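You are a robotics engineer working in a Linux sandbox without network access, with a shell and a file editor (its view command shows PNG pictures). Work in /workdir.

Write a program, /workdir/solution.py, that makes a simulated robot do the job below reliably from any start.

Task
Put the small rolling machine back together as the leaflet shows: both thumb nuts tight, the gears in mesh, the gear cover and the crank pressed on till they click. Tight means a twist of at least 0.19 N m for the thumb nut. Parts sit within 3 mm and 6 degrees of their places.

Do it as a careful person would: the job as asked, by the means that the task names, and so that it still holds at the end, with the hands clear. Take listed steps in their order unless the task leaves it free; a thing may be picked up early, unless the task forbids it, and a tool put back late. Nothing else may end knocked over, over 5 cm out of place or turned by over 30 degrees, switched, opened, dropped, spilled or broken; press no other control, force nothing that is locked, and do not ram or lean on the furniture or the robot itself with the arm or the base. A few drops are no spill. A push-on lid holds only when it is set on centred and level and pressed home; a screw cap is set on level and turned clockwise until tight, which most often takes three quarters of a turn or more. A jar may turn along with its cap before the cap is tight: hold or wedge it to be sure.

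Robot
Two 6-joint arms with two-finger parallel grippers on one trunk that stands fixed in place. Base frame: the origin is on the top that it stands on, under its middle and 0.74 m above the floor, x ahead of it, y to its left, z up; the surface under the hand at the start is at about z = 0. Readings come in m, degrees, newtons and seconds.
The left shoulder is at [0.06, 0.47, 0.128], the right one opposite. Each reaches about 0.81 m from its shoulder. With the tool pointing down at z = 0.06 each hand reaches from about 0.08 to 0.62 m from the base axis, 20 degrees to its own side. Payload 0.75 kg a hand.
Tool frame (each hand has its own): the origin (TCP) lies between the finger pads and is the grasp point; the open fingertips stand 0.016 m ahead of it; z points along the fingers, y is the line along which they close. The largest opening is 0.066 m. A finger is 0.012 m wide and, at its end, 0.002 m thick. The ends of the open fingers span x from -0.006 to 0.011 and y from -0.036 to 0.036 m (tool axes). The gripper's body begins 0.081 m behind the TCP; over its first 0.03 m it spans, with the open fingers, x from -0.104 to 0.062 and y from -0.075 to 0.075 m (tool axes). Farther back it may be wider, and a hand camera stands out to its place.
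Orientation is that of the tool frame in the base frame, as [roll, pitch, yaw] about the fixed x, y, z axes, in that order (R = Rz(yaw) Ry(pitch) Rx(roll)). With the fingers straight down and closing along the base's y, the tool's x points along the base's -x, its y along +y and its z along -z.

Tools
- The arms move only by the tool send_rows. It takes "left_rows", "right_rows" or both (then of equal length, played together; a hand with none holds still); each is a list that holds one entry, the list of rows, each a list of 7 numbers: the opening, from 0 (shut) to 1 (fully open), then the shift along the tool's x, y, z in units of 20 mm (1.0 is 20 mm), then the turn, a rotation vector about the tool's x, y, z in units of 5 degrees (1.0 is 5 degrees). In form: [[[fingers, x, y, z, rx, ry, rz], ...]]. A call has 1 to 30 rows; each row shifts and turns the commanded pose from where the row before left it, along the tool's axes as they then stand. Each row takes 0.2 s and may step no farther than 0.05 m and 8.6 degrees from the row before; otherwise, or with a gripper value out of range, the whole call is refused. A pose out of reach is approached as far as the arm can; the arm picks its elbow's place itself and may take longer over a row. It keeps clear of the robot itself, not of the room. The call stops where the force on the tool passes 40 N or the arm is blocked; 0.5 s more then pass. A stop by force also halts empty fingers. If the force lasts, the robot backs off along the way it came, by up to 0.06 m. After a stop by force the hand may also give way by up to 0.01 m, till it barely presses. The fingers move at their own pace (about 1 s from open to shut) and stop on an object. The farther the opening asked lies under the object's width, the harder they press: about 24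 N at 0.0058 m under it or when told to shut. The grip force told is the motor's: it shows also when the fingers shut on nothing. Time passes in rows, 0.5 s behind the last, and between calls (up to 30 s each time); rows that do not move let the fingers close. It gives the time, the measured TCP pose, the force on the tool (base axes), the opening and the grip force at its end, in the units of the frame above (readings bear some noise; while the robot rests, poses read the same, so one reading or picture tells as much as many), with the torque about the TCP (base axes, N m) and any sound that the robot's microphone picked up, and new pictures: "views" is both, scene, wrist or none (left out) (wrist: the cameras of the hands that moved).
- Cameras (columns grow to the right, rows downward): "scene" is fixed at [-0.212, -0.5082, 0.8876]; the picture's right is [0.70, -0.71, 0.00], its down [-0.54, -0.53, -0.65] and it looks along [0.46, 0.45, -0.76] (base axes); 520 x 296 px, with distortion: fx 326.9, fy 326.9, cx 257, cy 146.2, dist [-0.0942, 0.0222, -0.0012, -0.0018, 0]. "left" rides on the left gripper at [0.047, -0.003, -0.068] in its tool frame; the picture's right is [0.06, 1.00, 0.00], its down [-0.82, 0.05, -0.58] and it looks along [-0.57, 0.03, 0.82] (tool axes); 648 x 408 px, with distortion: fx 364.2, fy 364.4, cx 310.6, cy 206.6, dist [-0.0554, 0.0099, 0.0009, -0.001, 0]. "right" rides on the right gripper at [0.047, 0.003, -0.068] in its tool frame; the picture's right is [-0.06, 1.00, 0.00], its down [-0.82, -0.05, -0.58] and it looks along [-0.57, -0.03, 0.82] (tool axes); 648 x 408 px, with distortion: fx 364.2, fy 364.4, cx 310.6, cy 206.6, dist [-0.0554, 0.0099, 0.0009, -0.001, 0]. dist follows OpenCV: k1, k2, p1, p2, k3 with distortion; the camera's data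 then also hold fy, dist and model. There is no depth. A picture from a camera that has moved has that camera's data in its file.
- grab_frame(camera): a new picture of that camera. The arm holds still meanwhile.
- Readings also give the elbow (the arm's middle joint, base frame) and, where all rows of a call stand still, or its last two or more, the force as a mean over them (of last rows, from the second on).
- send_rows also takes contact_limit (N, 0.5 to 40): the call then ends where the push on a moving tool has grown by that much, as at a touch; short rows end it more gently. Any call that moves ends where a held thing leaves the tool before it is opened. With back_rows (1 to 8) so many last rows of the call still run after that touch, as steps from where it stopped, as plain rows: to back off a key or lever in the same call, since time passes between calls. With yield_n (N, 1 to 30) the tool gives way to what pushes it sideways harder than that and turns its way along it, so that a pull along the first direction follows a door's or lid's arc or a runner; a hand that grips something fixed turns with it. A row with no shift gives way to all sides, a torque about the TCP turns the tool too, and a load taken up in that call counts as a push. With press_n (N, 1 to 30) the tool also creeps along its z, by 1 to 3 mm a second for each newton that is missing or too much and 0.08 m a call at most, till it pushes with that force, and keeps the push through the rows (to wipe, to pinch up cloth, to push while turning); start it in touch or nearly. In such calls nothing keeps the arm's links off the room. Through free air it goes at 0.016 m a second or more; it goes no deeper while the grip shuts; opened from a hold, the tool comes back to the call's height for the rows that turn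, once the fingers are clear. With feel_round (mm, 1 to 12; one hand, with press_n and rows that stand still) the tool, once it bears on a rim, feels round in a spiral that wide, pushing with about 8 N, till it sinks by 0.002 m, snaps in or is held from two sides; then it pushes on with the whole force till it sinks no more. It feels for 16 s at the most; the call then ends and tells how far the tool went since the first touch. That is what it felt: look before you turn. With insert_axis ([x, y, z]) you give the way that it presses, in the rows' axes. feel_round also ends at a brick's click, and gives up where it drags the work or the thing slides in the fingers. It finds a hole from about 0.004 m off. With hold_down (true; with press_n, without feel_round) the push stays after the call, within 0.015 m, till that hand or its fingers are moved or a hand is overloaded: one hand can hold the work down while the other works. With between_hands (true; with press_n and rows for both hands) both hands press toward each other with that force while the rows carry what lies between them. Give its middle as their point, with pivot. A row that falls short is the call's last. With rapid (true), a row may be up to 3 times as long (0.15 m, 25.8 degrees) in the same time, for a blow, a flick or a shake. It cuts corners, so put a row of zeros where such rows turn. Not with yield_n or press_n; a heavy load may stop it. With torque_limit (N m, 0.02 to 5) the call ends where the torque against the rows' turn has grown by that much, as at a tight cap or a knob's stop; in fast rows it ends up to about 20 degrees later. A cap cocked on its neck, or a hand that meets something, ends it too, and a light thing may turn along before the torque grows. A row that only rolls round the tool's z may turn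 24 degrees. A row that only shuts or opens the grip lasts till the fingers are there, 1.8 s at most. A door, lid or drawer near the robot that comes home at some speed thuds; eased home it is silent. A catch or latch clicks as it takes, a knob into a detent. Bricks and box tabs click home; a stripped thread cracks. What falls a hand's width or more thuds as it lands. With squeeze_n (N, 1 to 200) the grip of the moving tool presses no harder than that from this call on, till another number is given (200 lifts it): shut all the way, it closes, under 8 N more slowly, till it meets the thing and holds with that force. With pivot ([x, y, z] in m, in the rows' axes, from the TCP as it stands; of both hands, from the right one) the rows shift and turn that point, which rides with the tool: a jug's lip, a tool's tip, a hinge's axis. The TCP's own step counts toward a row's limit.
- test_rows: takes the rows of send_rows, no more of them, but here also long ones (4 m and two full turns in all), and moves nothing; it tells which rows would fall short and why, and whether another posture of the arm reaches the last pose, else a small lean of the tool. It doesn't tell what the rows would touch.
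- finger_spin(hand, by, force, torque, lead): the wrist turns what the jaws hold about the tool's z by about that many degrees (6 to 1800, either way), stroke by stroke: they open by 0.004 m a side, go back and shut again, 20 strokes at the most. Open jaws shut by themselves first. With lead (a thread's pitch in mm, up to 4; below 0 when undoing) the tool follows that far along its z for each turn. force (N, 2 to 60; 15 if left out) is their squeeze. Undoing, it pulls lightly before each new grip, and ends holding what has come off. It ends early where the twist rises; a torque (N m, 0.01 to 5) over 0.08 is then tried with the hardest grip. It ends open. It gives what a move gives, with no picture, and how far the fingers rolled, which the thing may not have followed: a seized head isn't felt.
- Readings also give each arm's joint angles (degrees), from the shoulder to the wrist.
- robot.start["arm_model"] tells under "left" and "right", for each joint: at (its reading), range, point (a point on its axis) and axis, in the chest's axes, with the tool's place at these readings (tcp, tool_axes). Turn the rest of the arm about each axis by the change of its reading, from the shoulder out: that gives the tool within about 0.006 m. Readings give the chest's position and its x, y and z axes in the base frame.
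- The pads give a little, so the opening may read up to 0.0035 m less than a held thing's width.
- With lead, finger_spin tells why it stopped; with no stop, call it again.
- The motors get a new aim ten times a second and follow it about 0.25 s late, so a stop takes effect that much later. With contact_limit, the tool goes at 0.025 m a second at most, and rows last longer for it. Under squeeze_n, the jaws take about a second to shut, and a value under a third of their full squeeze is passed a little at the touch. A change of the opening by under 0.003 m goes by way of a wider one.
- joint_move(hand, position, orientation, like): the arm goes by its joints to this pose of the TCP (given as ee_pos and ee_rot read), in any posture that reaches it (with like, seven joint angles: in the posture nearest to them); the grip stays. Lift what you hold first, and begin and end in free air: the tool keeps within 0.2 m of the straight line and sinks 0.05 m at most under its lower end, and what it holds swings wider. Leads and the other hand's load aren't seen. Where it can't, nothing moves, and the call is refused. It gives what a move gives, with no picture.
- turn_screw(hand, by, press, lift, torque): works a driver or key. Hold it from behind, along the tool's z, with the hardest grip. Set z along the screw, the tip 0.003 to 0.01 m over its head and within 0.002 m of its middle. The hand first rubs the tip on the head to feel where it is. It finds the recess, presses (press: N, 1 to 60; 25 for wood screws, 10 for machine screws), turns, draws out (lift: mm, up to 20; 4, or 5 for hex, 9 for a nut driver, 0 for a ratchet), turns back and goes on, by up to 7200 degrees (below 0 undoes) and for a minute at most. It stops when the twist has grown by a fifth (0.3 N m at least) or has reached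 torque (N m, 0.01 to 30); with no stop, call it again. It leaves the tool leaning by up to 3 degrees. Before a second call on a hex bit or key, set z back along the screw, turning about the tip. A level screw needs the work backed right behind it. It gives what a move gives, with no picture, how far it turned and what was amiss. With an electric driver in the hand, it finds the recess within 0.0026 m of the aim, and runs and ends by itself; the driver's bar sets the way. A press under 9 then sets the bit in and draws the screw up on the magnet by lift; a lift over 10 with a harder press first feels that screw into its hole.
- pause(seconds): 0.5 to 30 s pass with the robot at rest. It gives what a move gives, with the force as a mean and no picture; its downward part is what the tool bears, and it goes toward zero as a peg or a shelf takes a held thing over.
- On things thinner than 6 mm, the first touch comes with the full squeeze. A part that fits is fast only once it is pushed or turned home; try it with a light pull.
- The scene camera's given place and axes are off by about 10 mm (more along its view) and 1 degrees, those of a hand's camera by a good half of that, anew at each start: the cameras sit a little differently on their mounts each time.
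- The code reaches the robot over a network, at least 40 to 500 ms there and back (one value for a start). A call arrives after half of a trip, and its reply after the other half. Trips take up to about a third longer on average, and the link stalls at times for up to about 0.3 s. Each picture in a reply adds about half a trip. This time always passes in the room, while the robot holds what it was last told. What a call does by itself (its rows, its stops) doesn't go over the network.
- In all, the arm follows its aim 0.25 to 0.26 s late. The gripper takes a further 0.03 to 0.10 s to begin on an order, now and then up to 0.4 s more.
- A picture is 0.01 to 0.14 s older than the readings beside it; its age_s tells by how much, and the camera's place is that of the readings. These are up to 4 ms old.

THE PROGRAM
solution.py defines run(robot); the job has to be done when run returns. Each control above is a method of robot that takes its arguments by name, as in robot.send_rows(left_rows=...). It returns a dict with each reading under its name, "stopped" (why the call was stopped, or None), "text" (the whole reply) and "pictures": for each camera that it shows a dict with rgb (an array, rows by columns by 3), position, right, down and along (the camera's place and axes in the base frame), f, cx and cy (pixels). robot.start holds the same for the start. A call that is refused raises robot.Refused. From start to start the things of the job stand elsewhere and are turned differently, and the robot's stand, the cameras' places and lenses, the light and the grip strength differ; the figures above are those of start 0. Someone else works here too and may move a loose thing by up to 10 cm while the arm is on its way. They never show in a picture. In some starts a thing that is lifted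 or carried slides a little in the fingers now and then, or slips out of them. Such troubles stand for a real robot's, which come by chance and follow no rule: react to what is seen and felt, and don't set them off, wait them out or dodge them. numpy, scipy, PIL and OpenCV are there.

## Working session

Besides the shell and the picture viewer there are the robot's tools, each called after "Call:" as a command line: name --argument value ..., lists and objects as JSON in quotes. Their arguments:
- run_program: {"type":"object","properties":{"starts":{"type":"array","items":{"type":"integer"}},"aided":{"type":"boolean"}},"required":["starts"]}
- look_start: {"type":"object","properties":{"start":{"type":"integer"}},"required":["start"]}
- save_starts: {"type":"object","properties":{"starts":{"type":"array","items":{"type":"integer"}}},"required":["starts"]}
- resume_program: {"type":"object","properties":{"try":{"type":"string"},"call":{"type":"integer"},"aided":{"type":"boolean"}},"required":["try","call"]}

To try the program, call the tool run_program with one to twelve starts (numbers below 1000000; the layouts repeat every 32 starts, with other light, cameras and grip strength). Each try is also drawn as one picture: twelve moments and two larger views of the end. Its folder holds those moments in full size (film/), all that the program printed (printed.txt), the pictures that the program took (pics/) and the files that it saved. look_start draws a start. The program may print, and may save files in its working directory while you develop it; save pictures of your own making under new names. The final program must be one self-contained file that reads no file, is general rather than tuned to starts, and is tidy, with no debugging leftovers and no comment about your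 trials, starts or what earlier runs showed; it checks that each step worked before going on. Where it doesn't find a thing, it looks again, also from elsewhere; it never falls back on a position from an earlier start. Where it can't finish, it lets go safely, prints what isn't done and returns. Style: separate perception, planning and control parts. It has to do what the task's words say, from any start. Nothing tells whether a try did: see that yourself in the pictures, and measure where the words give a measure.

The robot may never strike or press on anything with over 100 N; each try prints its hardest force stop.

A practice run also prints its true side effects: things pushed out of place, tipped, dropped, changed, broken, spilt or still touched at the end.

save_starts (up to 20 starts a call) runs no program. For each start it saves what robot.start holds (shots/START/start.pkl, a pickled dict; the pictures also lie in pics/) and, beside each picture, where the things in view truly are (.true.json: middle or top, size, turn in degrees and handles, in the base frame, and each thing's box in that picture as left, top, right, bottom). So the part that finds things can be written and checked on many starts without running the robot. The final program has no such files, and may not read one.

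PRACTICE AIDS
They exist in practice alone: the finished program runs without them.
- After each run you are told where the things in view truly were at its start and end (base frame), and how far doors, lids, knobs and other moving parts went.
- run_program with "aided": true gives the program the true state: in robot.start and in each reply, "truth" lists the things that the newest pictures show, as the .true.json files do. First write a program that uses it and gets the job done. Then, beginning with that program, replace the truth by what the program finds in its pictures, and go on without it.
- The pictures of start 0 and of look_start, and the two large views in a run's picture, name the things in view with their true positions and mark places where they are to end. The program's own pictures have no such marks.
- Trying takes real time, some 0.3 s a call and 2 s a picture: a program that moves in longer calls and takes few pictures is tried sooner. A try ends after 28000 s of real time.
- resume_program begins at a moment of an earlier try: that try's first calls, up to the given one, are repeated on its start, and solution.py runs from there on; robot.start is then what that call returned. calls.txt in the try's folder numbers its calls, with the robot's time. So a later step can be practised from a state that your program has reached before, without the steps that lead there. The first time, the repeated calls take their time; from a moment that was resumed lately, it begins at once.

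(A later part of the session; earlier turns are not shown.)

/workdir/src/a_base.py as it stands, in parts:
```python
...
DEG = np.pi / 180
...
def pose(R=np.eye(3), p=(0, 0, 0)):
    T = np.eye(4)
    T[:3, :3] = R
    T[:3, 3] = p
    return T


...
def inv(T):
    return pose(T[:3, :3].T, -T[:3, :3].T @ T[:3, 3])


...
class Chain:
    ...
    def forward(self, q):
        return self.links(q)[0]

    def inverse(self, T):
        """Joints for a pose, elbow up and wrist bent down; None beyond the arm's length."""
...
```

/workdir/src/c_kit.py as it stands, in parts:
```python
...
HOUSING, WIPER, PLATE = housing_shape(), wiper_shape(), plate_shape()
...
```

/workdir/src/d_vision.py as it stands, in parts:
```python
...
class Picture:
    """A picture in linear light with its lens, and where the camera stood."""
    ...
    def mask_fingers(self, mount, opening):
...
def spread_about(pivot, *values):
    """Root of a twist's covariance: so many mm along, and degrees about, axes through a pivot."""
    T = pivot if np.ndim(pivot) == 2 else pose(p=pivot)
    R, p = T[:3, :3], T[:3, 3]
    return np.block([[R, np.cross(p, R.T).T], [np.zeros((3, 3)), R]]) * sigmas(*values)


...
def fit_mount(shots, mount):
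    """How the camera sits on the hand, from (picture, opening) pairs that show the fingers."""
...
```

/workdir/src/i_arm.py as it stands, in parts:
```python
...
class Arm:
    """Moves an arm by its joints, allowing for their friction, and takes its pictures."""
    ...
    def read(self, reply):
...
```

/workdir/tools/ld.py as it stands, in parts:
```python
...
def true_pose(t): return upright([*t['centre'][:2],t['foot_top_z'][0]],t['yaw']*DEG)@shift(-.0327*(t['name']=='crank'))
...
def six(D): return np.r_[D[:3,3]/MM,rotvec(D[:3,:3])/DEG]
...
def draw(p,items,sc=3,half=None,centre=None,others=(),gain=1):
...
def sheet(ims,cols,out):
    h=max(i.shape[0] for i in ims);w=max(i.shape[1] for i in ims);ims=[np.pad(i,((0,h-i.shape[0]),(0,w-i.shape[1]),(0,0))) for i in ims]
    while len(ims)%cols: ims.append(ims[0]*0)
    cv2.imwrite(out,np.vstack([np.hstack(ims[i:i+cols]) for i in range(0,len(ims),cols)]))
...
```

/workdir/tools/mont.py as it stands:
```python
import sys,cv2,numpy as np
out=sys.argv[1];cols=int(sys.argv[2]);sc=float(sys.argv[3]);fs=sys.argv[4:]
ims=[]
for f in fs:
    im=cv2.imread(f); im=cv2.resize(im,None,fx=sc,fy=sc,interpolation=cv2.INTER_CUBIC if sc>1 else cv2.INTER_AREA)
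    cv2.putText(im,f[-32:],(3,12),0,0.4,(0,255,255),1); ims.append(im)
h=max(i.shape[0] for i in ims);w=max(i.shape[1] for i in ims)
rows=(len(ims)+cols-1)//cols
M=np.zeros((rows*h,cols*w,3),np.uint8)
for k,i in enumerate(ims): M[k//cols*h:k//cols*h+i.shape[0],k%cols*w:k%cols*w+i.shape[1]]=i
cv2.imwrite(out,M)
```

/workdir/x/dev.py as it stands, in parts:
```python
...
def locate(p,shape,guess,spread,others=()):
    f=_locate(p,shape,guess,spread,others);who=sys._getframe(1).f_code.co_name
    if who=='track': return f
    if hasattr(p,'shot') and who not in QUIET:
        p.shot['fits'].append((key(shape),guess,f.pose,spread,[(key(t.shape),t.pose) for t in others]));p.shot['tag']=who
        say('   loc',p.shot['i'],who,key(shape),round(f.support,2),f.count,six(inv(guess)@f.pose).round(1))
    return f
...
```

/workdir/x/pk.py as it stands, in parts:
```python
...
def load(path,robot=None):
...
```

```bash
cd /workdir; cat src/l_fit.py src/m_job.py; cat x/dev.py x/e9.py x/e10.py x/e16.py x/pk.py tools/build.py
```

```text
# ---------------------------------------------------------------------------
# Control: setting a part into the machine
# ---------------------------------------------------------------------------

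def machine_spread(machine, across, up, lean, turn):
    return spread_about([0, 0, machine.shape.points[:, 2].mean()], across, across, up, lean, lean, turn)


def see_machine(bench, picture, hiding):
    """Correct the machine's pose by a picture; tells whether it shows the machine there."""
    machine, others = bench.machine, hiding + bench.near(bench.machine)
    middle = machine.shape.points.mean(0)
    level = upright([*apply(machine.pose, middle)[:2], middle[2]], yaw_of(machine.pose)) @ pose(p=-middle)
    fit = track(picture, machine.shape, level, machine_spread(machine, 1, 0.7, 0.2, 0.4),
                machine_spread(machine, 5, 1, 0.3, 3), others)
    if fit.support > 0.55 and fit.count > 30:
        machine.pose = fit.pose
        return True
    return False


def see_fitted(picture, machine, step, yaw):
    """How a part stands off its place, as a pose in the place's frame; None if the picture does not show it."""
    place, shape = machine.pose @ step.place(yaw), step.shape
    guesses = [place @ pose(rot(lean * DEG * Y)) for lean in ((-4, -2, 0, 2, 4) if shape is WIPER else (0,))]
    fit = max((locate(picture, shape, guess, rest_spread(shape, guess, 0.8, 4, 1), [machine]) for guess in guesses),
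              key=lambda fit: fit.evidence)
    say("CHECK", shape.name, "%.2f" % fit.support, six(inv(place) @ fit.pose), fit.count)  #dev
    return inv(place) @ fit.pose if fit.support > 0.5 and fit.count > 15 else None


class Fitting:
    """Takes the part that an arm holds down through the gates of its step; heights are in mm."""

    TRIALS = [(r * np.cos(a), r * np.sin(a), turn) for r, a, turn in
              zip(np.sqrt(np.linspace(-0.6, 7, 40).clip(0)), np.arange(40) * 2.4, itertools.cycle((0, 0, 1, -1, 0)))]

    def __init__(self, crew, arm, step, yaw):
        self.crew, self.bench, self.arm, self.step, self.yaw = crew, crew.bench, arm, step, yaw
        self.top, arm.latched = step.rest + step.rise / MM, False

    def tool_at(self, height, x=0, y=0, turn=0):
        turn *= {GEAR: 4, PLATE: 0.3}.get(self.step.shape, 1) * DEG
        place = upright(np.array([self.step.x + x, y, height]) * MM, self.yaw + turn)
        return self.bench.machine.pose @ place @ inv(self.arm.load.pose)

    @property
    def height(self):
        return apply(inv(self.bench.machine.pose), self.arm.held.pose[:3, 3])[2] / MM

    def tell(self, *words):  #dev
        say("  ", *words, six(inv(self.bench.machine.pose @ upright((self.step.x * MM, 0, 0), self.yaw)) @ self.arm.held.pose), self.arm.force)  #dev

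    def run(self):
        """Set the part in; where that fails, it is lifted out of the machine again."""
        self.inspect()
        try:
            for gate in self.step.gates:
                self.pass_gate(gate)
            self.press_home()
        except Trouble:
            if self.arm.load:
                self.lift_out()
            raise

    def lift_out(self):
        self.arm.move(shift(z=max(self.top - self.height, 0) * MM) @ self.arm.tool, pace=0.006, free=False)

    def see(self):
        picture = self.arm.picture()
        self.arm.see_load(picture, [self.bench.machine])
        return see_machine(self.bench, picture, [self.arm.held])

    def inspect(self):
        """Measure part and machine in one picture from a lookout, and hover over the place."""
        crew, arm, step, machine = self.crew, self.arm, self.step, self.bench.machine
        options = place_options(crew.space(arm, hand=hand_on(step.shape)), step.shape, inv(arm.load.pose),
                                Berth(machine.pose @ step.place(self.yaw), step.rise))
        if options:
            self.yaw = yaw_of(inv(machine.pose) @ options[0][1])
        elif not is_tall(step.shape):
            raise Trouble("the %s cannot be set in as it is held" % step.shape.name)
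        lookouts = plan_inspection(crew.space(arm), arm.preview, machine, machine_spread(machine, 4, 1, 0.3, 1.5),
                                   np.array([step.x, 0, step.gates[-1]]) * MM, self.tool_at(self.top))
        for lookout, rise in itertools.islice(lookouts, 4):
            crew.go(arm, arm.joints_for(lookout))
            if self.see():
                arm.move(shift(z=rise) @ self.tool_at(self.top))
                arm.move(self.tool_at(self.top))
                return
        crew.find_machine()
        raise Trouble("the machine is not where it was")

    def look_again(self, gate, n):
        """Before a new try at a gate: the part may have given way in the fingers."""
        if gate == self.step.gates[0] and n % (4 if is_tall(self.step.shape) else 8) == 0:
            self.lift_out()
            self.inspect()
        elif not is_tall(self.step.shape):
            self.hover(gate + 3, (0, 0, 0), False, 0)
            self.see()

    def hover(self, height, trial, free, tries):
        """Hold the part at a height over its place; tells whether it got down there."""
        T = self.tool_at(height, *trial)
        self.descend(height + 12)
        self.arm.move(T, pace=0.005, free=False)
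        if self.height > height + 3.5 and self.arm.force[2] > 8:
            self.tell("NOTE blocked")  #dev
            self.arm.move(self.tool_at(self.height + 4), free=False)
            return False
        self.arm.settle(T, 0.6 * MM, 1.5 * MM, point=self.arm.load.pose[:3, 3], tries=tries, free=free)
        return True

    def descend(self, height):
        """Go down a stretch on which nothing should be in the way."""
        while self.height > height + 4:
            goal = max(height, self.height - 20)
            self.arm.move(self.tool_at(goal), pace=0.006, free=False)
            if self.height > goal + 7:
                raise Trouble("the %s is stuck on its way down" % self.step.shape.name)
            if goal == height:
                break

    def pass_gate(self, gate):
        """Peck lightly at a gate, a little to all sides if need be, until the part goes through."""
        free, through = gate == self.step.gates[0], max(gate - 3, self.step.rest + 2.3)
        for n, trial in enumerate(self.TRIALS):
            if n:
                self.look_again(gate, n)
            if not self.hover(gate + 3, trial, free, 6 if free else 2):
                continue
            self.tell("hover")  #dev
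            self.arm.move(self.tool_at(gate - 3.5, *trial), pace=0.003, free=False)
            self.tell("PECK", gate, n)  #dev
            if self.height < gate - 1.2 or self.arm.force[2] < 3:
                self.arm.move(self.tool_at(gate - 6.5, *trial), pace=0.003, free=False)
                self.tell("on")  #dev
                if self.height < through:
                    return
        raise Trouble("the %s does not go in" % self.step.shape.name)

    def press_home(self):
        arm, step = self.arm, self.step
        self.descend(step.rest + 8)
        for depth in (3, 6, 9, 13, 17, 22):
            arm.move(self.tool_at(step.rest - depth), pace=0.003, free=False)
            self.tell("seat", depth)  #dev
            if arm.latched if step.clicks else self.height < step.rest + 2 or depth > 6:
                break
        else:
            raise Trouble("the %s does not click home" % step.shape.name)
        # A light pull undoes the click, so such a part is let go while it is still pressed.
        arm.move(shift(z=-2 * MM) @ arm.tool if step.clicks else self.tool_at(self.height + 0.5), free=False)


class NutDriver:
    """Turns a nut down its thread, stroke by stroke, and tightens it."""

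    OPENING, SEATED, TIGHT = 0.031, 0.15, 0.22

    def __init__(self, crew, nut):
        self.crew, self.bench, self.nut = crew, crew.bench, nut
        plans = [(*plan_stroke(crew.space(arm, nut, hand=hand_shape(24, 7)), nut.pose), arm) for arm in crew.arms]
        _, self.grips, self.arm = min(plans, key=lambda plan: plan[0])
        say("stroke plans", ["%.1f" % plan[0] for plan in plans], self.grips and (len(self.grips), 180 - lean_of(self.grips[0]) / DEG))  #dev
        if self.grips is None:
            raise Trouble("no arm can turn the thumb nut")

    def run(self):
        arm = self.arm
        arm.set_fingers(self.OPENING + 5 * MM)
        self.crew.go(arm, arm.joints_for(shift(z=0.03) @ self.nut.pose @ self.grips[0]))
        self.see(4)
        arm.move(self.nut.pose @ self.grips[0])
        turned, tight = 0, False
        while turned < 14 * 360 * DEG and not tight:
            seated, angle = self.stroke(self.grips, torque_limit=self.SEATED)
            tight = seated and self.tighten()
            turned += angle + 2 * np.pi * seated
        arm.move(shift(z=0.03) @ arm.tool)
        if not tight:
            raise Trouble("the thumb nut does not get tight")

    def see(self, across):
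        nut = self.nut
        fit = locate(self.arm.picture(), NUT, nut.pose, rest_spread(NUT, nut.pose, across, 1, 0.1), [self.bench.machine])
        if fit.support > 0.5:
            place = np.r_[fit.pose[:2, 3], np.clip(fit.pose[2, 3], PLATE_TOP * MM, (PLATE_TOP + THREAD) * MM)]
            nut.pose = pose(nut.pose[:3, :3], place)
            say("   nut at", fit.pose[:3, 3] / MM)  #dev

    def stroke(self, grips, **limit):
        """Grip the nut, turn through these grips and go back open; gives whether the twist rose so far, and the angle."""
        arm = self.arm
        self.see(1.5)
        arm.settle(self.nut.pose @ grips[0], 0.8 * MM, 1.0 * MM, 2 * DEG, PAD * Z, 4)
        arm.set_fingers(0)
        if abs(arm.opening - HANDLING[NUT].width * MM) > 3.5 * MM:
            raise Trouble("the fingers do not find the thumb nut")
        joints, before = [arm.joints_for(self.nut.pose @ grip) for grip in grips], arm.tool
        stopped = arm.follow(joints[1:], free=False, **limit) or ""
        angle = -yaw_of(arm.tool @ inv(before)) % (2 * np.pi)
        say("  stroke %.0f" % (angle / DEG), limit, stopped[:50], arm.torque, arm.force, arm.opening)  #dev
        arm.set_fingers(self.OPENING)
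        here = np.argmin([travel(q, arm.q) for q in joints])
        arm.follow(joints[here:0:-1 if grips is self.grips else -3] + joints[:1])
        return "torque" in stopped, angle if angle < 350 * DEG else 0

    def tighten(self):
        """Turn slowly until the twist has twice been well over what is asked; tells whether it got there."""
        grips = [upright((0, 0, 0), -2.5 * DEG * k) @ self.grips[0] @ shift(-2.5 * MM) for k in range(20)]
        reached = 0
        for _ in range(6):
            reached += self.stroke(grips, torque_limit=self.TIGHT)[0]
            if reached == 2:
                # A stop twists back a little, so the last stroke runs on until the fingers slip.
                self.stroke(grips[:12])
                return True
        return False


def nudge_wiper(crew, step):
    """Push a wiper that leans outward in its slot upright with the shut fingertips."""
    machine, side = crew.bench.machine, np.sign(step.x)
    plans = [(*plan_nudge(crew.space(arm, hand=hand_shape(0)), machine.pose, side), arm) for arm in crew.arms]
    _, poses, arm = min(plans, key=lambda plan: plan[0])
    if poses is None:
        raise Trouble("no arm can reach the wiper that leans")
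    arm.set_fingers(0)
    crew.go(arm, arm.joints_for(poses[0]))
    before = machine.pose
    see_machine(crew.bench, arm.picture(), [])
    outside, beside, pushed = (machine.pose @ inv(before) @ T for T in poses)
    near = blend(beside, outside, 0.25)
    arm.move(near)
    arm.settle(near, 0.7 * MM, 2 * MM, DEG)
    for T in (beside, pushed, pushed, beside):
        arm.move(T, pace=0.002)
        say("NOTE nudge" if T is pushed else "  nudge", arm.side, apply(inv(machine.pose) @ arm.tool, [4 * MM, 0, 16 * MM]) / MM, arm.force)  #dev
    arm.move(outside)


# ---------------------------------------------------------------------------
# Control: the steps of the leaflet
# ---------------------------------------------------------------------------

class Job:
    def __init__(self, robot):
        self.crew = Crew(robot)
        self.bench, self.fetcher = self.crew.bench, Fetcher(self.crew)
        self.done, self.gear_turn = 0, 0.0

    def run(self):
        Survey(self.crew).run()
        self.assemble()

    def assemble(self):
        for step in STEPS[self.done:]:
            keep(self, "step %d %s" % (self.done, step.shape.name))  #dev
            self.do(step)
            self.done += 1
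            self.bench.machine.shape = machine_shape(self.done)
            if step.shape is WIPER:
                self.straighten(step)
        keep(self, "step 15 wipers")  #dev
        for step in STEPS:
            if step.shape is WIPER:
                self.straighten(step)

    def goal(self, step):
        return Berth(self.bench.machine.pose @ step.place(self.yaw_for(step)), step.rise)

    def yaw_for(self, step):
        """A part's turn in the machine; the second gear's teeth go between those of the first."""
        return TOOTH / 2 - self.gear_turn if step.shape is GEAR and step.x < 0 else 0.0

    def do(self, step):
        for _ in range(6):
            try:
                part = self.set_in(step)
            except Dropped as drop:
                say("DROPPED", step.shape.name, drop.part.middle / MM)  #dev
                self.fetcher.find_again(step.shape, drop.part.middle)
                continue
            if part and self.sits(step, part):
                if step.shape is NUT:
                    NutDriver(self.crew, part).run()
                self.bench.parts.remove(part)
                return
        raise Trouble("the %s does not sit in its place" % step.shape.name)

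    def set_in(self, step):
        """Fetch a part, set it into the machine and let go of it; gives the part, or None if it was put back."""
        twins = [self.goal(later) for later in STEPS[self.done + 1:] if later.shape is step.shape]
        arm = self.fetcher.fetch(step.shape, self.goal(step), twins[0] if twins else None)
        for _ in range(3):
            try:
                Fitting(self.crew, arm, step, self.yaw_for(step)).run()
                break
            except Dropped:
                raise
            except Trouble:
                say("NOTE", short_trace())  #dev
                continue
        else:
            self.fetcher.put_down(arm, self.fetcher.source)
            return None
        part = arm.let_go()
        self.bench.parts.append(part)
        arm.move(shift(z=max(clearing(step.shape), step.rise if step.rise < 0.06 else 0)) @ arm.tool)
        return part

    def measure(self, step, yaw):
        """How a part stands off its place, from a look across the machine; None if it is not seen there."""
        crew, machine, arm = self.crew, self.bench.machine, self.crew.active
        arm.set_fingers(FULL_OPENING)
        across = wrap(yaw_of(machine.pose) + np.pi / 2 - yaw_to(arm.chain.shoulder - machine.middle), np.pi)
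        for bearing in across + np.array([0, np.pi, 0.7, -0.7]):
            middle = Thing(step.shape, machine.pose @ step.place(yaw)).middle
            picture = crew.look(arm, middle, 0.24 if is_tall(step.shape) else 0.18, bearing, 0.7)
            if picture and see_machine(self.bench, picture, []):
                off = see_fitted(picture, Thing(machine_shape(self.done, step), machine.pose), step, yaw)
                if off is not None:
                    return off
        return None

    def sits(self, step, part):
        """Look whether a part sits in its place, and note where it is."""
        shape, machine = step.shape, self.bench.machine
        yaw, fast = yaw_of(inv(machine.pose) @ part.pose), self.crew.active.latched or not step.clicks
        off = self.measure(step, yaw)
        if off is None:
            return not self.lies_about(part) and fast
        part.pose = machine.pose @ step.place(yaw) @ off
        if shape is GEAR and step.x > 0:
            self.gear_turn = yaw + yaw_of(off)
        if shape is CRANK and abs(yaw + yaw_of(off)) > 4 * DEG:
            return False
        return fast and off[2, 3] < (2.5 if shape is PLATE else 4) * MM

    def lies_about(self, part):
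        """Whether a part that was felt to go home but is not seen there lies on the table; it is then entered there."""
        try:
            part.pose = self.crew.look_for(part.shape, part.middle, self.bench.things(part), most=6).pose
        except Trouble:
            return False
        return True

    def straighten(self, step):
        """A wiper can stay leaning outward in its slot; it is then pushed upright."""
        for _ in range(4):
            off = self.measure(step, 0.0)
            if off is None or np.sign(step.x) * apply(off, WIPER.bounds.mean(0))[0] < 2 * MM:
                return
            nudge_wiper(self.crew, step)
        raise Trouble("a wiper does not stay upright")

    def stand_clear(self):
        """Put back what a hand still holds, and move it away from the machine."""
        for arm in self.crew.arms:
            if arm.load:
                self.fetcher.put_down(arm, self.fetcher.source)
        if self.crew.active:
            self.crew.park(self.crew.active)


def run(robot):
    job = Job(robot)
    for stage in (job.run, job.stand_clear):
        try:
            stage()
        except Exception as trouble:
            left = [step.shape.name for step in STEPS[job.done:]]
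            print("Stopped: %s. Not fitted: %s." % (trouble, ", ".join(left) or "nothing"))
import time,os,traceback
cv2.setNumThreads(1)
np.set_printoptions(precision=2,suppress=True,linewidth=220)
LOGF=open('log.txt','w');T0=time.time();TAP=[None];SHOTS=[];VERB=[0]
def say(*a): print(TAP[0].n if TAP[0] else 0,*a,file=LOGF,flush=True)
class Tap:
    def __init__(s,robot): s.r=robot;s.start=robot.start;s.Refused=robot.Refused;s.n=0;s.truth=list(robot.start.get('truth',[]));TAP[0]=s;s.clock=0
    def __getattr__(s,k):
        f=getattr(s.r,k)
        def g(**kw):
            d=f(**kw);s.n+=1;s.clock=d.get('clock',s.clock)
            if d.get('truth'): s.truth=d['truth']
            extra=[l for l in d['text'].split('\n') if not l.startswith(('clock','left_','right_','chest','left joints','right joints','stops so far','hardest press'))]
            if extra: say('   #',k,' | '.join(extra)[:400])
            return d
        return g
def six(D): return np.r_[D[:3,3]/MM,rotvec(D[:3,:3])/DEG]
_send=Arm.send
def send(s,aims,*a,**k):
    q0=s.q;c0=s.aim;r=_send(s,aims,*a,**k)
    if VERB[0]: say('    ',s.side[0],len(aims),'daim',(aims[-1]-c0)/DEG,'dq',(s.q-q0)/DEG,'lead',(s.aim-s.q)/DEG,'p',s.tool[:3,3]/MM,'F',s.force)
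    return r
Arm.send=send
_picture=Arm.picture
def picture(s):
    p=_picture(s);d=s.reply['pictures'][s.side];p.shot=dict(i=len(SHOTS),data={k:v for k,v in d.items() if k!='rgb'},jpg=cv2.imencode('.jpg',p.rgb,[1,96,cv2.IMWRITE_JPEG_SAMPLING_FACTOR,cv2.IMWRITE_JPEG_SAMPLING_FACTOR_444])[1],q=s.q,side=s.side,pose=p.pose,tool=s.tool,opening=s.opening,n=s.robot.n,truth=s.robot.truth,fits=[],tag='');SHOTS.append(p.shot);return p
Arm.picture=picture
_locate=locate;QUIET=('sightings','<genexpr>','fit_mount')
def locate(p,shape,guess,spread,others=()):
    f=_locate(p,shape,guess,spread,others);who=sys._getframe(1).f_code.co_name
    if who=='track': return f
    if hasattr(p,'shot') and who not in QUIET:
        p.shot['fits'].append((key(shape),guess,f.pose,spread,[(key(t.shape),t.pose) for t in others]));p.shot['tag']=who
        say('   loc',p.shot['i'],who,key(shape),round(f.support,2),f.count,six(inv(guess)@f.pose).round(1))
    return f
import sys
def keep(obj,name):
    dump((obj,TAP[0].n,TAP[0].truth),f'state_{TAP[0].n}.gz');say('STATE',name,'clock %.0f wall %.0f cpu %.0f'%(TAP[0].clock,time.time()-T0,time.process_time()))
def finish():
    import resource;pickle.dump(SHOTS,open('shots.pkl','wb'));say('END clock %.0f wall %.0f cpu %.0f MB %.0f'%(TAP[0].clock,time.time()-T0,time.process_time(),resource.getrusage(0).ru_maxrss/1024))
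def true_pose(t): return upright([*t['centre'][:2],t['foot_top_z'][0]],t['yaw']*DEG)@shift(-.0327*(t['name']=='crank'))
_track=track
def track(p,shape,guess,tight,wide,others=()):
    f=_track(p,shape,guess,tight,wide,others);who=sys._getframe(1).f_code.co_name
    if hasattr(p,'shot'):
        p.shot['fits'].append((key(shape),guess,f.pose,(tight,wide),[(key(t.shape),t.pose) for t in others]));p.shot['tag']=who
        say('   trk',p.shot['i'],who,key(shape),round(f.support,2),f.count,six(inv(guess)@f.pose).round(1))
    return f
def short_trace():
    e=sys.exc_info();return repr(e[1])+' @ '+' < '.join('%s:%d'%(f.name,f.lineno) for f in traceback.extract_tb(e[2])[::-1])
def run(robot):
    crew=Crew(Tap(robot))
    try:
        Survey(crew).run();keep(crew,'survey');b=crew.bench
        T=[t for s in SHOTS for t in s['truth'] if 'centre' in t]
        e=[(p.shape.name,min([norm(true_pose(t)[:2,3]-p.pose[:2,3])/MM for t in T if t['name']==p.shape.name],default=999)) for p in b.parts+[b.machine]]
        say('RESULT',len(e),'worst %s %.0f'%max(e,key=lambda a:a[1]),'median %.0f'%np.median([a[1] for a in e]),'wall %.3f'%b.wall,'shots',len(SHOTS))
    except Exception: say('RESULT',traceback.format_exc())
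    finally: finish()
def run(robot):
    if RESUME:
        job,n,truth=load(RESUME,Tap(robot));TAP[0].n=n
        for a in job.crew.arms: a.read(robot.start)
    else: job=Job(Tap(robot))
    try:
        job.assemble() if RESUME else job.run()
        say('RESULT done')
    except Exception:
        say('RESULT failed at',job.done,short_trace());keep(job,'failed')
    try: job.stand_clear()
    except Exception: say('CLEAR',short_trace())
    finish()
RESUME=None
def run(robot):
    job=Job(Tap(robot));crew=job.crew;bench=job.bench;rng=np.random.default_rng(int(abs(robot.start['left_ee_pos'][0])*1e4))
    Survey(crew).run();keep(job,'surveyed')
    for i in rng.permutation(len(STEPS)):
        step=STEPS[i];shape=step.shape
        try:
            arm=job.fetcher.fetch(shape,job.goal(step),None);m=bench.machine
            o=place_options(crew.space(arm,hand=hand_on(shape)),shape,inv(arm.load.pose),job.goal(step))
            q=arm.joints_for(shift(z=step.rise)@o[0][1]@inv(arm.load.pose));way=[arm.q]+crew.space(arm).route(arm.q,q,10*MM)
            L=np.r_[0,np.cumsum([travel(a,b) for a,b in zip(way,way[1:])])];u=rng.uniform(0.05,.95)*L[-1];k=np.searchsorted(L,u)
            arm.follow(way[1:k]+[way[k-1]+(way[k]-way[k-1])*(u-L[k-1])/(L[k]-L[k-1])]);at=arm.held.middle;arm.load=None
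            arm.set_fingers(FULL_OPENING);arm.send([arm.aim]*10);arm.move(shift(z=.02)@arm.tool) 
            crew.park(arm);arm.send([arm.aim],views='both')
            old=[t.middle for t in bench.things()]
            c=[t for t in TAP[0].truth if t['name']==shape.name and min(norm(np.array(t['centre'])-p) for p in old)>.012]
            if not c:
                p=crew.look(arm,at*[1,1,0],.35,0,.1)
                c=[t for t in TAP[0].truth if t['name']==shape.name and min(norm(np.array(t['centre'])-p) for p in old)>.012]
            say('FELL',shape.name,'from',at/MM,c and {k:v for k,v in c[0].items() if k!='name'})
            if not c: continue
            t=c[0];ce=np.array(t['centre']);r=max(t['size'])/2/MM*.8
            bench.fixtures.append(Thing(Shape('x').cylinder(min(r,35),-8,max(t['foot_top_z'][1]-ce[2],.005)/MM),pose(p=ce)))
            for view in ((.2,0,.35),(.2,1.5,.7),(.33,0,.1)):
                a=min(crew.arms,key=lambda a:norm(a.chain.shoulder-ce))
                p=crew.look(a,ce,view[0]+.05*is_tall(shape),*view[1:])
                if p: p.shot['fell']=t;p.shot['tag']='fell'
        except Exception: say('NOTE',short_trace())
    keep(job,'end');finish()
import pickle,io,types
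def _shapes():
    d={v.name:v for v in list(globals().values()) if isinstance(v,Shape)}
    for k in range(len(STEPS)+1): machine_shape(k).key=f'machine{k}';d[f'machine{k}']=machine_shape(k)
    for k in range(len(STEPS)+1):
        for i,t in enumerate(STEPS): machine_shape(k,t).key=f'machine{k}-{i}';d[f'machine{k}-{i}']=machine_shape(k,t)
    return d
SHAPES=_shapes()
def key(sh): return getattr(sh,'key',sh.name)
class Pk(pickle.Pickler):
    def persistent_id(s,o):
        if isinstance(o,Shape): return ('shape',key(o)) if key(o) in SHAPES else ('none',0)
        if isinstance(o,type) and globals().get(o.__name__) is o and o.__module__==Shape.__module__: return ('class',o.__name__)
        if type(o).__name__=='Tap': return ('robot',0)
        if isinstance(o,Step): return ('step',[i for i,t in enumerate(STEPS) if t is o][0])
    def reducer_override(s,o):
        if isinstance(o,Picture): return (object.__new__,(Picture,),{k:(v.astype(np.uint8) if k=='free' else v) for k,v in o.__dict__.items() if k in('size','focal','centre','lens','pose','free','joints')})
        if isinstance(o,Arm): return (object.__new__,(Arm,),o.__dict__|dict(reply={k:v for k,v in o.reply.items() if k!='pictures'}))
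        return NotImplemented
def dump(o,path):
    import gzip
    with gzip.open(path,'wb',1) as f: Pk(f).dump(o)
def load(path,robot=None):
    import gzip
    class U(pickle.Unpickler):
        def persistent_load(s,p): return SHAPES[p[1]] if p[0]=='shape' else globals()[p[1]] if p[0]=='class' else robot if p[0]=='robot' else STEPS[p[1]] if p[0]=='step' else None
    o=U(gzip.open(path,'rb')).load()
    if isinstance(o[0],Job):
        o[0].fetcher.failures=dict.fromkeys(o[0].crew.arms,0)
        for a in o[0].crew.arms: a.__dict__.setdefault('latched',False)
    return o
import sys,glob
parts=[open(f).read() for f in sorted(glob.glob('/workdir/src/*.py'))]
s=''.join(parts)
if len(sys.argv)==1: s=''.join(l for l in s.splitlines(True) if not l.rstrip().endswith('#dev'))
for extra in sys.argv[1:]: s+='\n\n'+open(f'/workdir/x/{extra}.py').read()
compile(s,'solution.py','exec');open('/workdir/solution.py','w').write(s);print(len(s.splitlines()),'lines')
```

```bash
cd /workdir; head -c 5000 runs/044_start18/log.txt; ls runs/044_start18 runs/044_start18/pics | head -80; cat tools/ld.py
```

```text
17 sweep left 0.827
19    loc 7 calibrate end housing 0.78 262 [ 5.7  3.6  6.4 -4.5 -2.4 -0.1]
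21    loc 8 calibrate end housing 0.86 231 [ 3.4 14.9 -0.3  2.   2.6  2.9]
23    loc 9 calibrate end housing 0.17 245 [ 4.8  2.  -0.6  0.1  0.1  0.1]
25    loc 10 calibrate end housing 0.6 262 [-5.   1.1  3.5  0.1  0.7 -1.2]
27    loc 11 calibrate end housing 0.58 262 [ 4.6 -4.  -1.6 -0.6  0.5  1. ]
29    loc 12 calibrate end housing 0.89 250 [ 1.8  1.   2.7  0.5  0.3 -1.2]
31 sweep left 0.644
33 sweep left 0.354
35    loc 15 calibrate end housing 0.78 262 [  7.7 -10.2  -2.9  -1.5  -1.7   0.6]
37    loc 16 calibrate end housing 0.94 255 [4.5 9.5 1.3 2.9 3.1 1.8]
39    loc 17 calibrate end housing 0.4 243 [ 7.2 -1.2  0.   0.  -0.2  0.5]
41    loc 18 calibrate end housing 0.32 262 [ -1.3 -10.5   1.4  -1.3  -0.   -0.2]
43    loc 19 calibrate end housing 0.58 263 [ 4.2 -3.1 -1.9 -0.5  0.8  1. ]
45    loc 20 calibrate end housing 0.64 239 [-3.6 -4.7  0.6  1.   0.4 -0.4]
47 sweep left 0.638
49 sweep left 0.372
51    loc 23 calibrate end housing 0.74 262 [ 20.6 -22.1  -3.7  -0.2  -2.2   1.4]
53    loc 24 calibrate end housing 0.56 262 [ 2.4  3.8  1.3  1.   0.5 -0. ]
55    loc 25 calibrate end housing 0.94 239 [-2.1 -4.5  6.1  1.2  3.8 -1.6]
57    loc 26 calibrate end housing 0.09 262 [1.3 0.6 0.5 0.1 0.2 0. ]
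59    loc 27 calibrate end housing 0.43 262 [ 3.   3.5 -1.3  0.5  0.   0.2]
61    loc 28 calibrate end housing 0.14 257 [-0.   1.8  0.4 -0.3  0.4  0.5]
runs/044_start18:
calls.txt
film
film.png
log.txt
pics
printed.txt
solution.py

runs/044_start18/pics:
000_left.json
000_left.png
000_right.json
000_right.png
000_scene.json
000_scene.png
006_left.json
006_left.png
008_left.json
008_left.png
011_left.json
011_left.png
013_right.json
013_right.png
015_right.json
015_right.png
018_right.json
018_right.png
020_left.json
020_left.png
023_left.json
023_left.png
026_left.json
026_left.png
028_left.json
028_left.png
031_left.json
031_left.png
034_left.json
034_left.png
036_left.json
036_left.png
039_left.json
039_left.png
041_left.json
041_left.png
044_left.json
044_left.png
046_left.json
046_left.png
049_left.json
049_left.png
052_left.json
052_left.png
055_left.json
055_left.png
057_left.json
057_left.png
060_left.json
060_left.png
062_left.json
062_left.png
065_left.json
065_left.png
067_left.json
067_left.png
070_left.json
070_left.png
072_left.json
072_left.png
075_left.json
075_left.png
078_left.json
078_left.png
import glob,pickle,sys,time,json
exec(''.join(open(f).read() for f in sorted(glob.glob('/workdir/src/*.py'))))
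exec(open('/workdir/x/pk.py').read())
def say(*a): pass
def true_pose(t): return upright([*t['centre'][:2],t['foot_top_z'][0]],t['yaw']*DEG)@shift(-.0327*(t['name']=='crank'))
np.set_printoptions(precision=2,suppress=True,linewidth=200)
def six(D): return np.r_[D[:3,3]/MM,rotvec(D[:3,:3])/DEG]
def pic(s):
    p=Picture(s['data']|(dict(rgb=cv2.imdecode(s['jpg'],1)) if 'jpg' in s else {}));p.pose=s['pose'];p.joints=s['q'];p.mask_fingers(inv(s['tool'])@s['pose'],s['opening']);return p
def draw(p,items,sc=3,half=None,centre=None,others=(),gain=1):
    im=cv2.resize(np.clip(p.rgb[:,:,::-1].astype(float)*gain,0,255).astype(np.uint8),None,fx=sc,fy=sc,interpolation=cv2.INTER_CUBIC);allp=[]
    for k,(sh,T,*o) in enumerate(items):
        pts=visible_edges(p,sh,T,o[0] if o else others)[0]
        if not len(pts): continue
        u=p.pixels(apply(T,pts));ok=p.shows(apply(T,pts));allp.append(u[ok])
        for a in u[ok]: cv2.circle(im,tuple(((a+.5)*sc*8-4).astype(int)),8,[(0,0,255),(0,255,0),(255,0,255),(0,255,255)][k%4],-1,cv2.LINE_AA,3)
    if half:
        c=np.array(centre) if centre is not None else (np.vstack(allp).mean(0) if sum(map(len,allp)) else p.centre);c=(c*sc).astype(int);h=int(half*sc)
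        im=np.pad(im,((h,h),(h,h),(0,0)))[c[1]:c[1]+2*h,c[0]:c[0]+2*h]
    return im
def sheet(ims,cols,out):
    h=max(i.shape[0] for i in ims);w=max(i.shape[1] for i in ims);ims=[np.pad(i,((0,h-i.shape[0]),(0,w-i.shape[1]),(0,0))) for i in ims]
    while len(ims)%cols: ims.append(ims[0]*0)
    cv2.imwrite(out,np.vstack([np.hstack(ims[i:i+cols]) for i in range(0,len(ims),cols)]))
def label(im,t): im=np.ascontiguousarray(im);cv2.putText(im,t,(3,13),0,.45,(0,255,255),1);return im
def dims(build,x0,pics,T0,sig=(2,2,.2,.1,.1,.01),psig=.7,cam=(.4,.4,.4,.1,.1,.1)):
    x=np.array(x0,float);n=len(x);m=len(pics);g=np.zeros(6);c=np.zeros((m,6))
    P=np.r_[np.broadcast_to(psig,n),sigmas(*sig),np.tile(sigmas(*cam),m)]
    f=[locate(p,build(*x),T0,np.diag(sigmas(*sig))) for p in pics];T0=max(f,key=lambda a:a.support*min(a.count,60)).pose
    for it,reach in enumerate((5,4,3,3,2,2,2,1.5,1.5)):
        H=np.diag(P**-2.);b=-np.r_[x-x0,g,c.ravel()]/P**2;sh=build(*x);res=[]
        for i,p in enumerate(pics):
            T=T0@twist(g+c[i]);eye=apply(inv(T),p.pose[:3,3]);pts,tan,sg=sh.edges(eye);ok=~sh.hides(pts,eye,-.35*MM)&p.shows(apply(T,pts))
            if ok.sum()<5: continue
            u,nr,J=linearise(p,T,pts[ok],tan[ok]);off,st=p.find_edges(u,nr,sg[ok],np.full(len(u),float(reach)));A=np.zeros((len(u),len(P)))
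            for k in range(n):
                for e in(1e-3,-1e-3):
                    p2=build(*(x+np.eye(n)[k]*e)).edges(eye)[0]
                    if len(p2)==len(pts): A[:,k]=(J[:,:3]*(p2-pts)[ok]).sum(1)/e;break
            A[:,n:n+6]=J;A[:,n+6+6*i:n+12+6*i]=J;w=st**2/(st**2+14**2)/.3**2/(1+(off/(.5*reach))**2)**2
            H+=A.T@(A*w[:,None]);b+=A.T@(w*off);res.append(np.mean((abs(off)<.9)*np.minimum(st/16,1)))
        d=np.linalg.solve(H,b);x=x+d[:n];g=g+d[n:n+6];c=c+d[n+6:].reshape(m,6)
    print('x',x,'sd',np.sqrt(np.diag(np.linalg.inv(H)))[:n],'sup',np.array(res),'pose',six(T0@twist(g)))
    return build(*x),[T0@twist(g+c[i]) for i in range(m)]

def truths(S):
    T=[]
    for s in S:
        for t in s['truth']:
            if 'centre' in t and not any(u['name']==t['name'] and norm(np.subtract(u['centre'],t['centre']))<.005 for u in T): T.append(t)
    tr={}
    for t in T: tr.setdefault(t['name'],[]).append(upright([*t['centre'][:2],t['foot_top_z'][0]],t['yaw']*DEG)@shift(-.0327*(t['name']=='crank')))
    return tr
```

```bash
cd /workdir; python tools/mont.py v/a.png 3 0.8 runs/044_start18/pics/{006,008,011,020,023,026,028,031,034}_left.png; cat runs/044_start18/pics/023_left.json; cat runs/044_start18/calls.txt | head -30
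```

```text
{"position": [0.2856, 0.1, 0.3351], "right": [-0.1606, 0.9684, -0.191], "down": [0.9239, 0.2155, 0.3161], "along": [0.3472, -0.1257, -0.9293], "f": 364.2, "cx": 310.6, "cy": 206.6, "fy": 364.4, "dist": [-0.0554, 0.0099, 0.0009, -0.001, 0], "model": "radial", "age_s": 0.019}1 1.3 s joint_move
2 2.2 s joint_move
3 5.3 s send_rows
4 6.8 s send_rows
5 7.6 s send_rows
6 9.2 s send_rows
7 10.0 s send_rows
8 11.9 s send_rows
9 12.8 s send_rows
10 14.4 s send_rows
11 15.3 s send_rows
12 16.6 s send_rows
13 17.4 s send_rows
14 19.4 s send_rows
15 20.2 s send_rows
16 22.1 s send_rows
17 22.9 s send_rows
18 25.2 s send_rows
19 26.1 s send_rows
20 29.5 s send_rows
21 30.4 s send_rows
22 33.1 s send_rows
23 34.0 s send_rows
24 38.3 s send_rows
25 39.1 s send_rows
26 43.3 s send_rows
27 44.1 s send_rows
28 47.4 s send_rows
29 48.2 s send_rows
30 49.9 s send_rows
```

View /workdir/v/a.png

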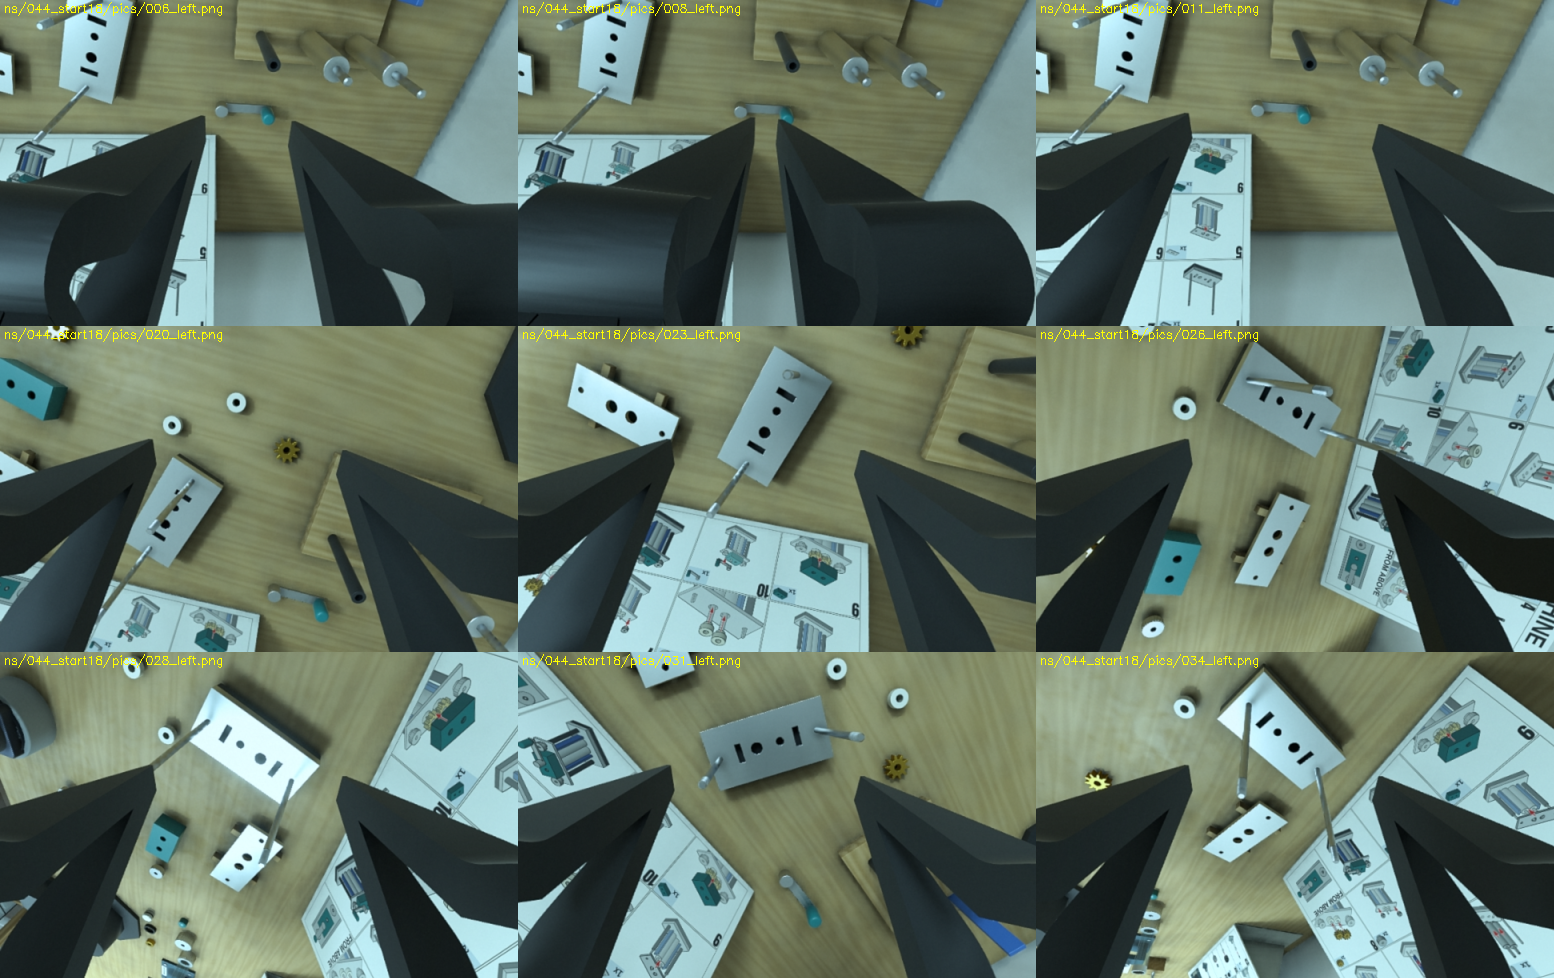

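```bash
cd /workdir; cat > tools/cal18.py <<'E'
exec(open('/workdir/tools/ld.py').read())
D='runs/044_start18/pics/'
def P(n,side='left'):
    d=json.load(open(D+'%03d_%s.json'%(n,side)));d['rgb']=cv2.imread(D+'%03d_%s.png'%(n,side))[:,:,::-1];return d
st=pickle.load(open('shots/18/start.pkl','rb'))
class R: start=st
arm=Arm(R,'left');m0=arm.mount
mount=fit_mount([(Picture(P(6)),.0298),(Picture(P(8)),.0079),(Picture(P(11)),.0659)],m0);print(six(inv(m0)@mount))
tr=[t for t in json.load(open(glob.glob('shots/18/pics/*scene.true.json')[0])) if t['name']=='end housing'] if 0 else None
import re
T=json.load(open(glob.glob('shots/18/pics/*scene.true.json')[0]));T=T if isinstance(T,list) else T['things']
H=true_pose([t for t in T if t['name']=='end housing'][0]);print(six(H))
pics=[]
for n in (20,23,26,28,31,34,36):
    p=Picture(P(n));q=arm.chain.inverse(p.pose@inv(m0));p.joints=q;p.pose=arm.chain.forward(q)@mount;p.mask_fingers(mount,.0659);pics.append(p)
if __name__=='__main__':
  ims=[]
  for p in pics:
    g=H;f=locate(p,HOUSING,g,spread_about(inv(g)@p.pose,10,10,8,4,4,5));out=[(round(f.support,2),six(inv(H)@f.pose))]
    for k in range(3):
        f=locate(p,HOUSING,f.pose,spread_about([0,0,.026],1.5,1.5,4,3,3,1));out.append((round(f.support,2),six(inv(H)@f.pose)))
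    print(p.joints/DEG,out[0],out[-1],'cam',six(inv(p.pose)@f.pose@inv(H)@p.pose));ims.append(draw(p,[(HOUSING,f.pose)],2,110))
  sheet(ims,4,'v/a.png')
E
python tools/cal18.py
```

```text
[ 0.18  0.02 -9.84  0.55  0.23 -0.01]
[332.  62.   0.   0.   0. -19.]
[56.51 -0.67 86.44 21.09 95.72 68.07] (np.float64(0.97), array([-15.8 , -21.02,   3.24,  -4.02,   2.62,  -1.1 ])) (np.float64(0.97), array([-15.83, -21.02,   3.27,  -4.02,   2.63,  -1.11])) cam [ 4.61  7.1  -7.49  4.49 -2.03  0.2 ]
[ 47.97  19.73  59.54  19.83 100.01  55.9 ] (np.float64(0.96), array([-11.74, -16.82,   8.6 ,  -4.1 ,   2.19,  -1.57])) (np.float64(0.96), array([-11.74, -16.82,   8.62,  -4.11,   2.19,  -1.57])) cam [ 5.4   9.11 -6.87  4.11 -2.69 -0.03]
[ 80.36  26.    56.9  -24.54 108.75  -3.94] (np.float64(0.97), array([-21.77,  -1.52, -12.3 ,  -1.49,   4.49,  -0.71])) (np.float64(0.97), array([-21.77,  -1.52, -12.31,  -1.49,   4.49,  -0.71])) cam [ 5.93 -6.52  0.05  0.69 -4.66 -0.83]
[ 37.62  24.59  55.86  19.29 107.71 -40.86] (np.float64(0.97), array([ -7.34, -14.78,  15.17,  -4.41,   0.99,  -1.47])) (np.float64(0.96), array([ -7.34, -14.82,  15.13,  -4.43,   0.99,  -1.47])) cam [ 4.87 -2.29 -6.62 -2.74 -3.91 -0.02]
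[ 46.93  34.22  34.29  22.15 110.41 104.03] (np.float64(0.95), array([ -9.78, -14.52,   8.35,  -4.45,   1.65,  -2.49])) (np.float64(0.95), array([ -9.78, -14.52,   8.38,  -4.45,   1.66,  -2.49])) cam [ 4.37 13.36 -5.    4.57 -0.57  2.75]
[55.83 -3.19 93.14  2.44 77.88 -9.77] (np.float64(0.93), array([-14.63, -12.28,   1.65,  -3.08,   2.49,  -0.56])) (np.float64(0.92), array([-14.64, -12.27,   1.66,  -3.08,   2.5 ,  -0.56])) cam [ 3.39 -1.79 -3.51 -0.25 -3.12 -2.5 ]
[ 46.17  34.93  39.41  22.16 112.89  56.19] (np.float64(0.92), array([ -9.88, -13.36,   9.29,  -4.5 ,   2.11,  -2.06])) (np.float64(0.92), array([ -9.89, -13.34,   9.34,  -4.48,   2.14,  -2.06])) cam [ 8.93 10.09 -6.31  4.08 -3.37  0.93]
```

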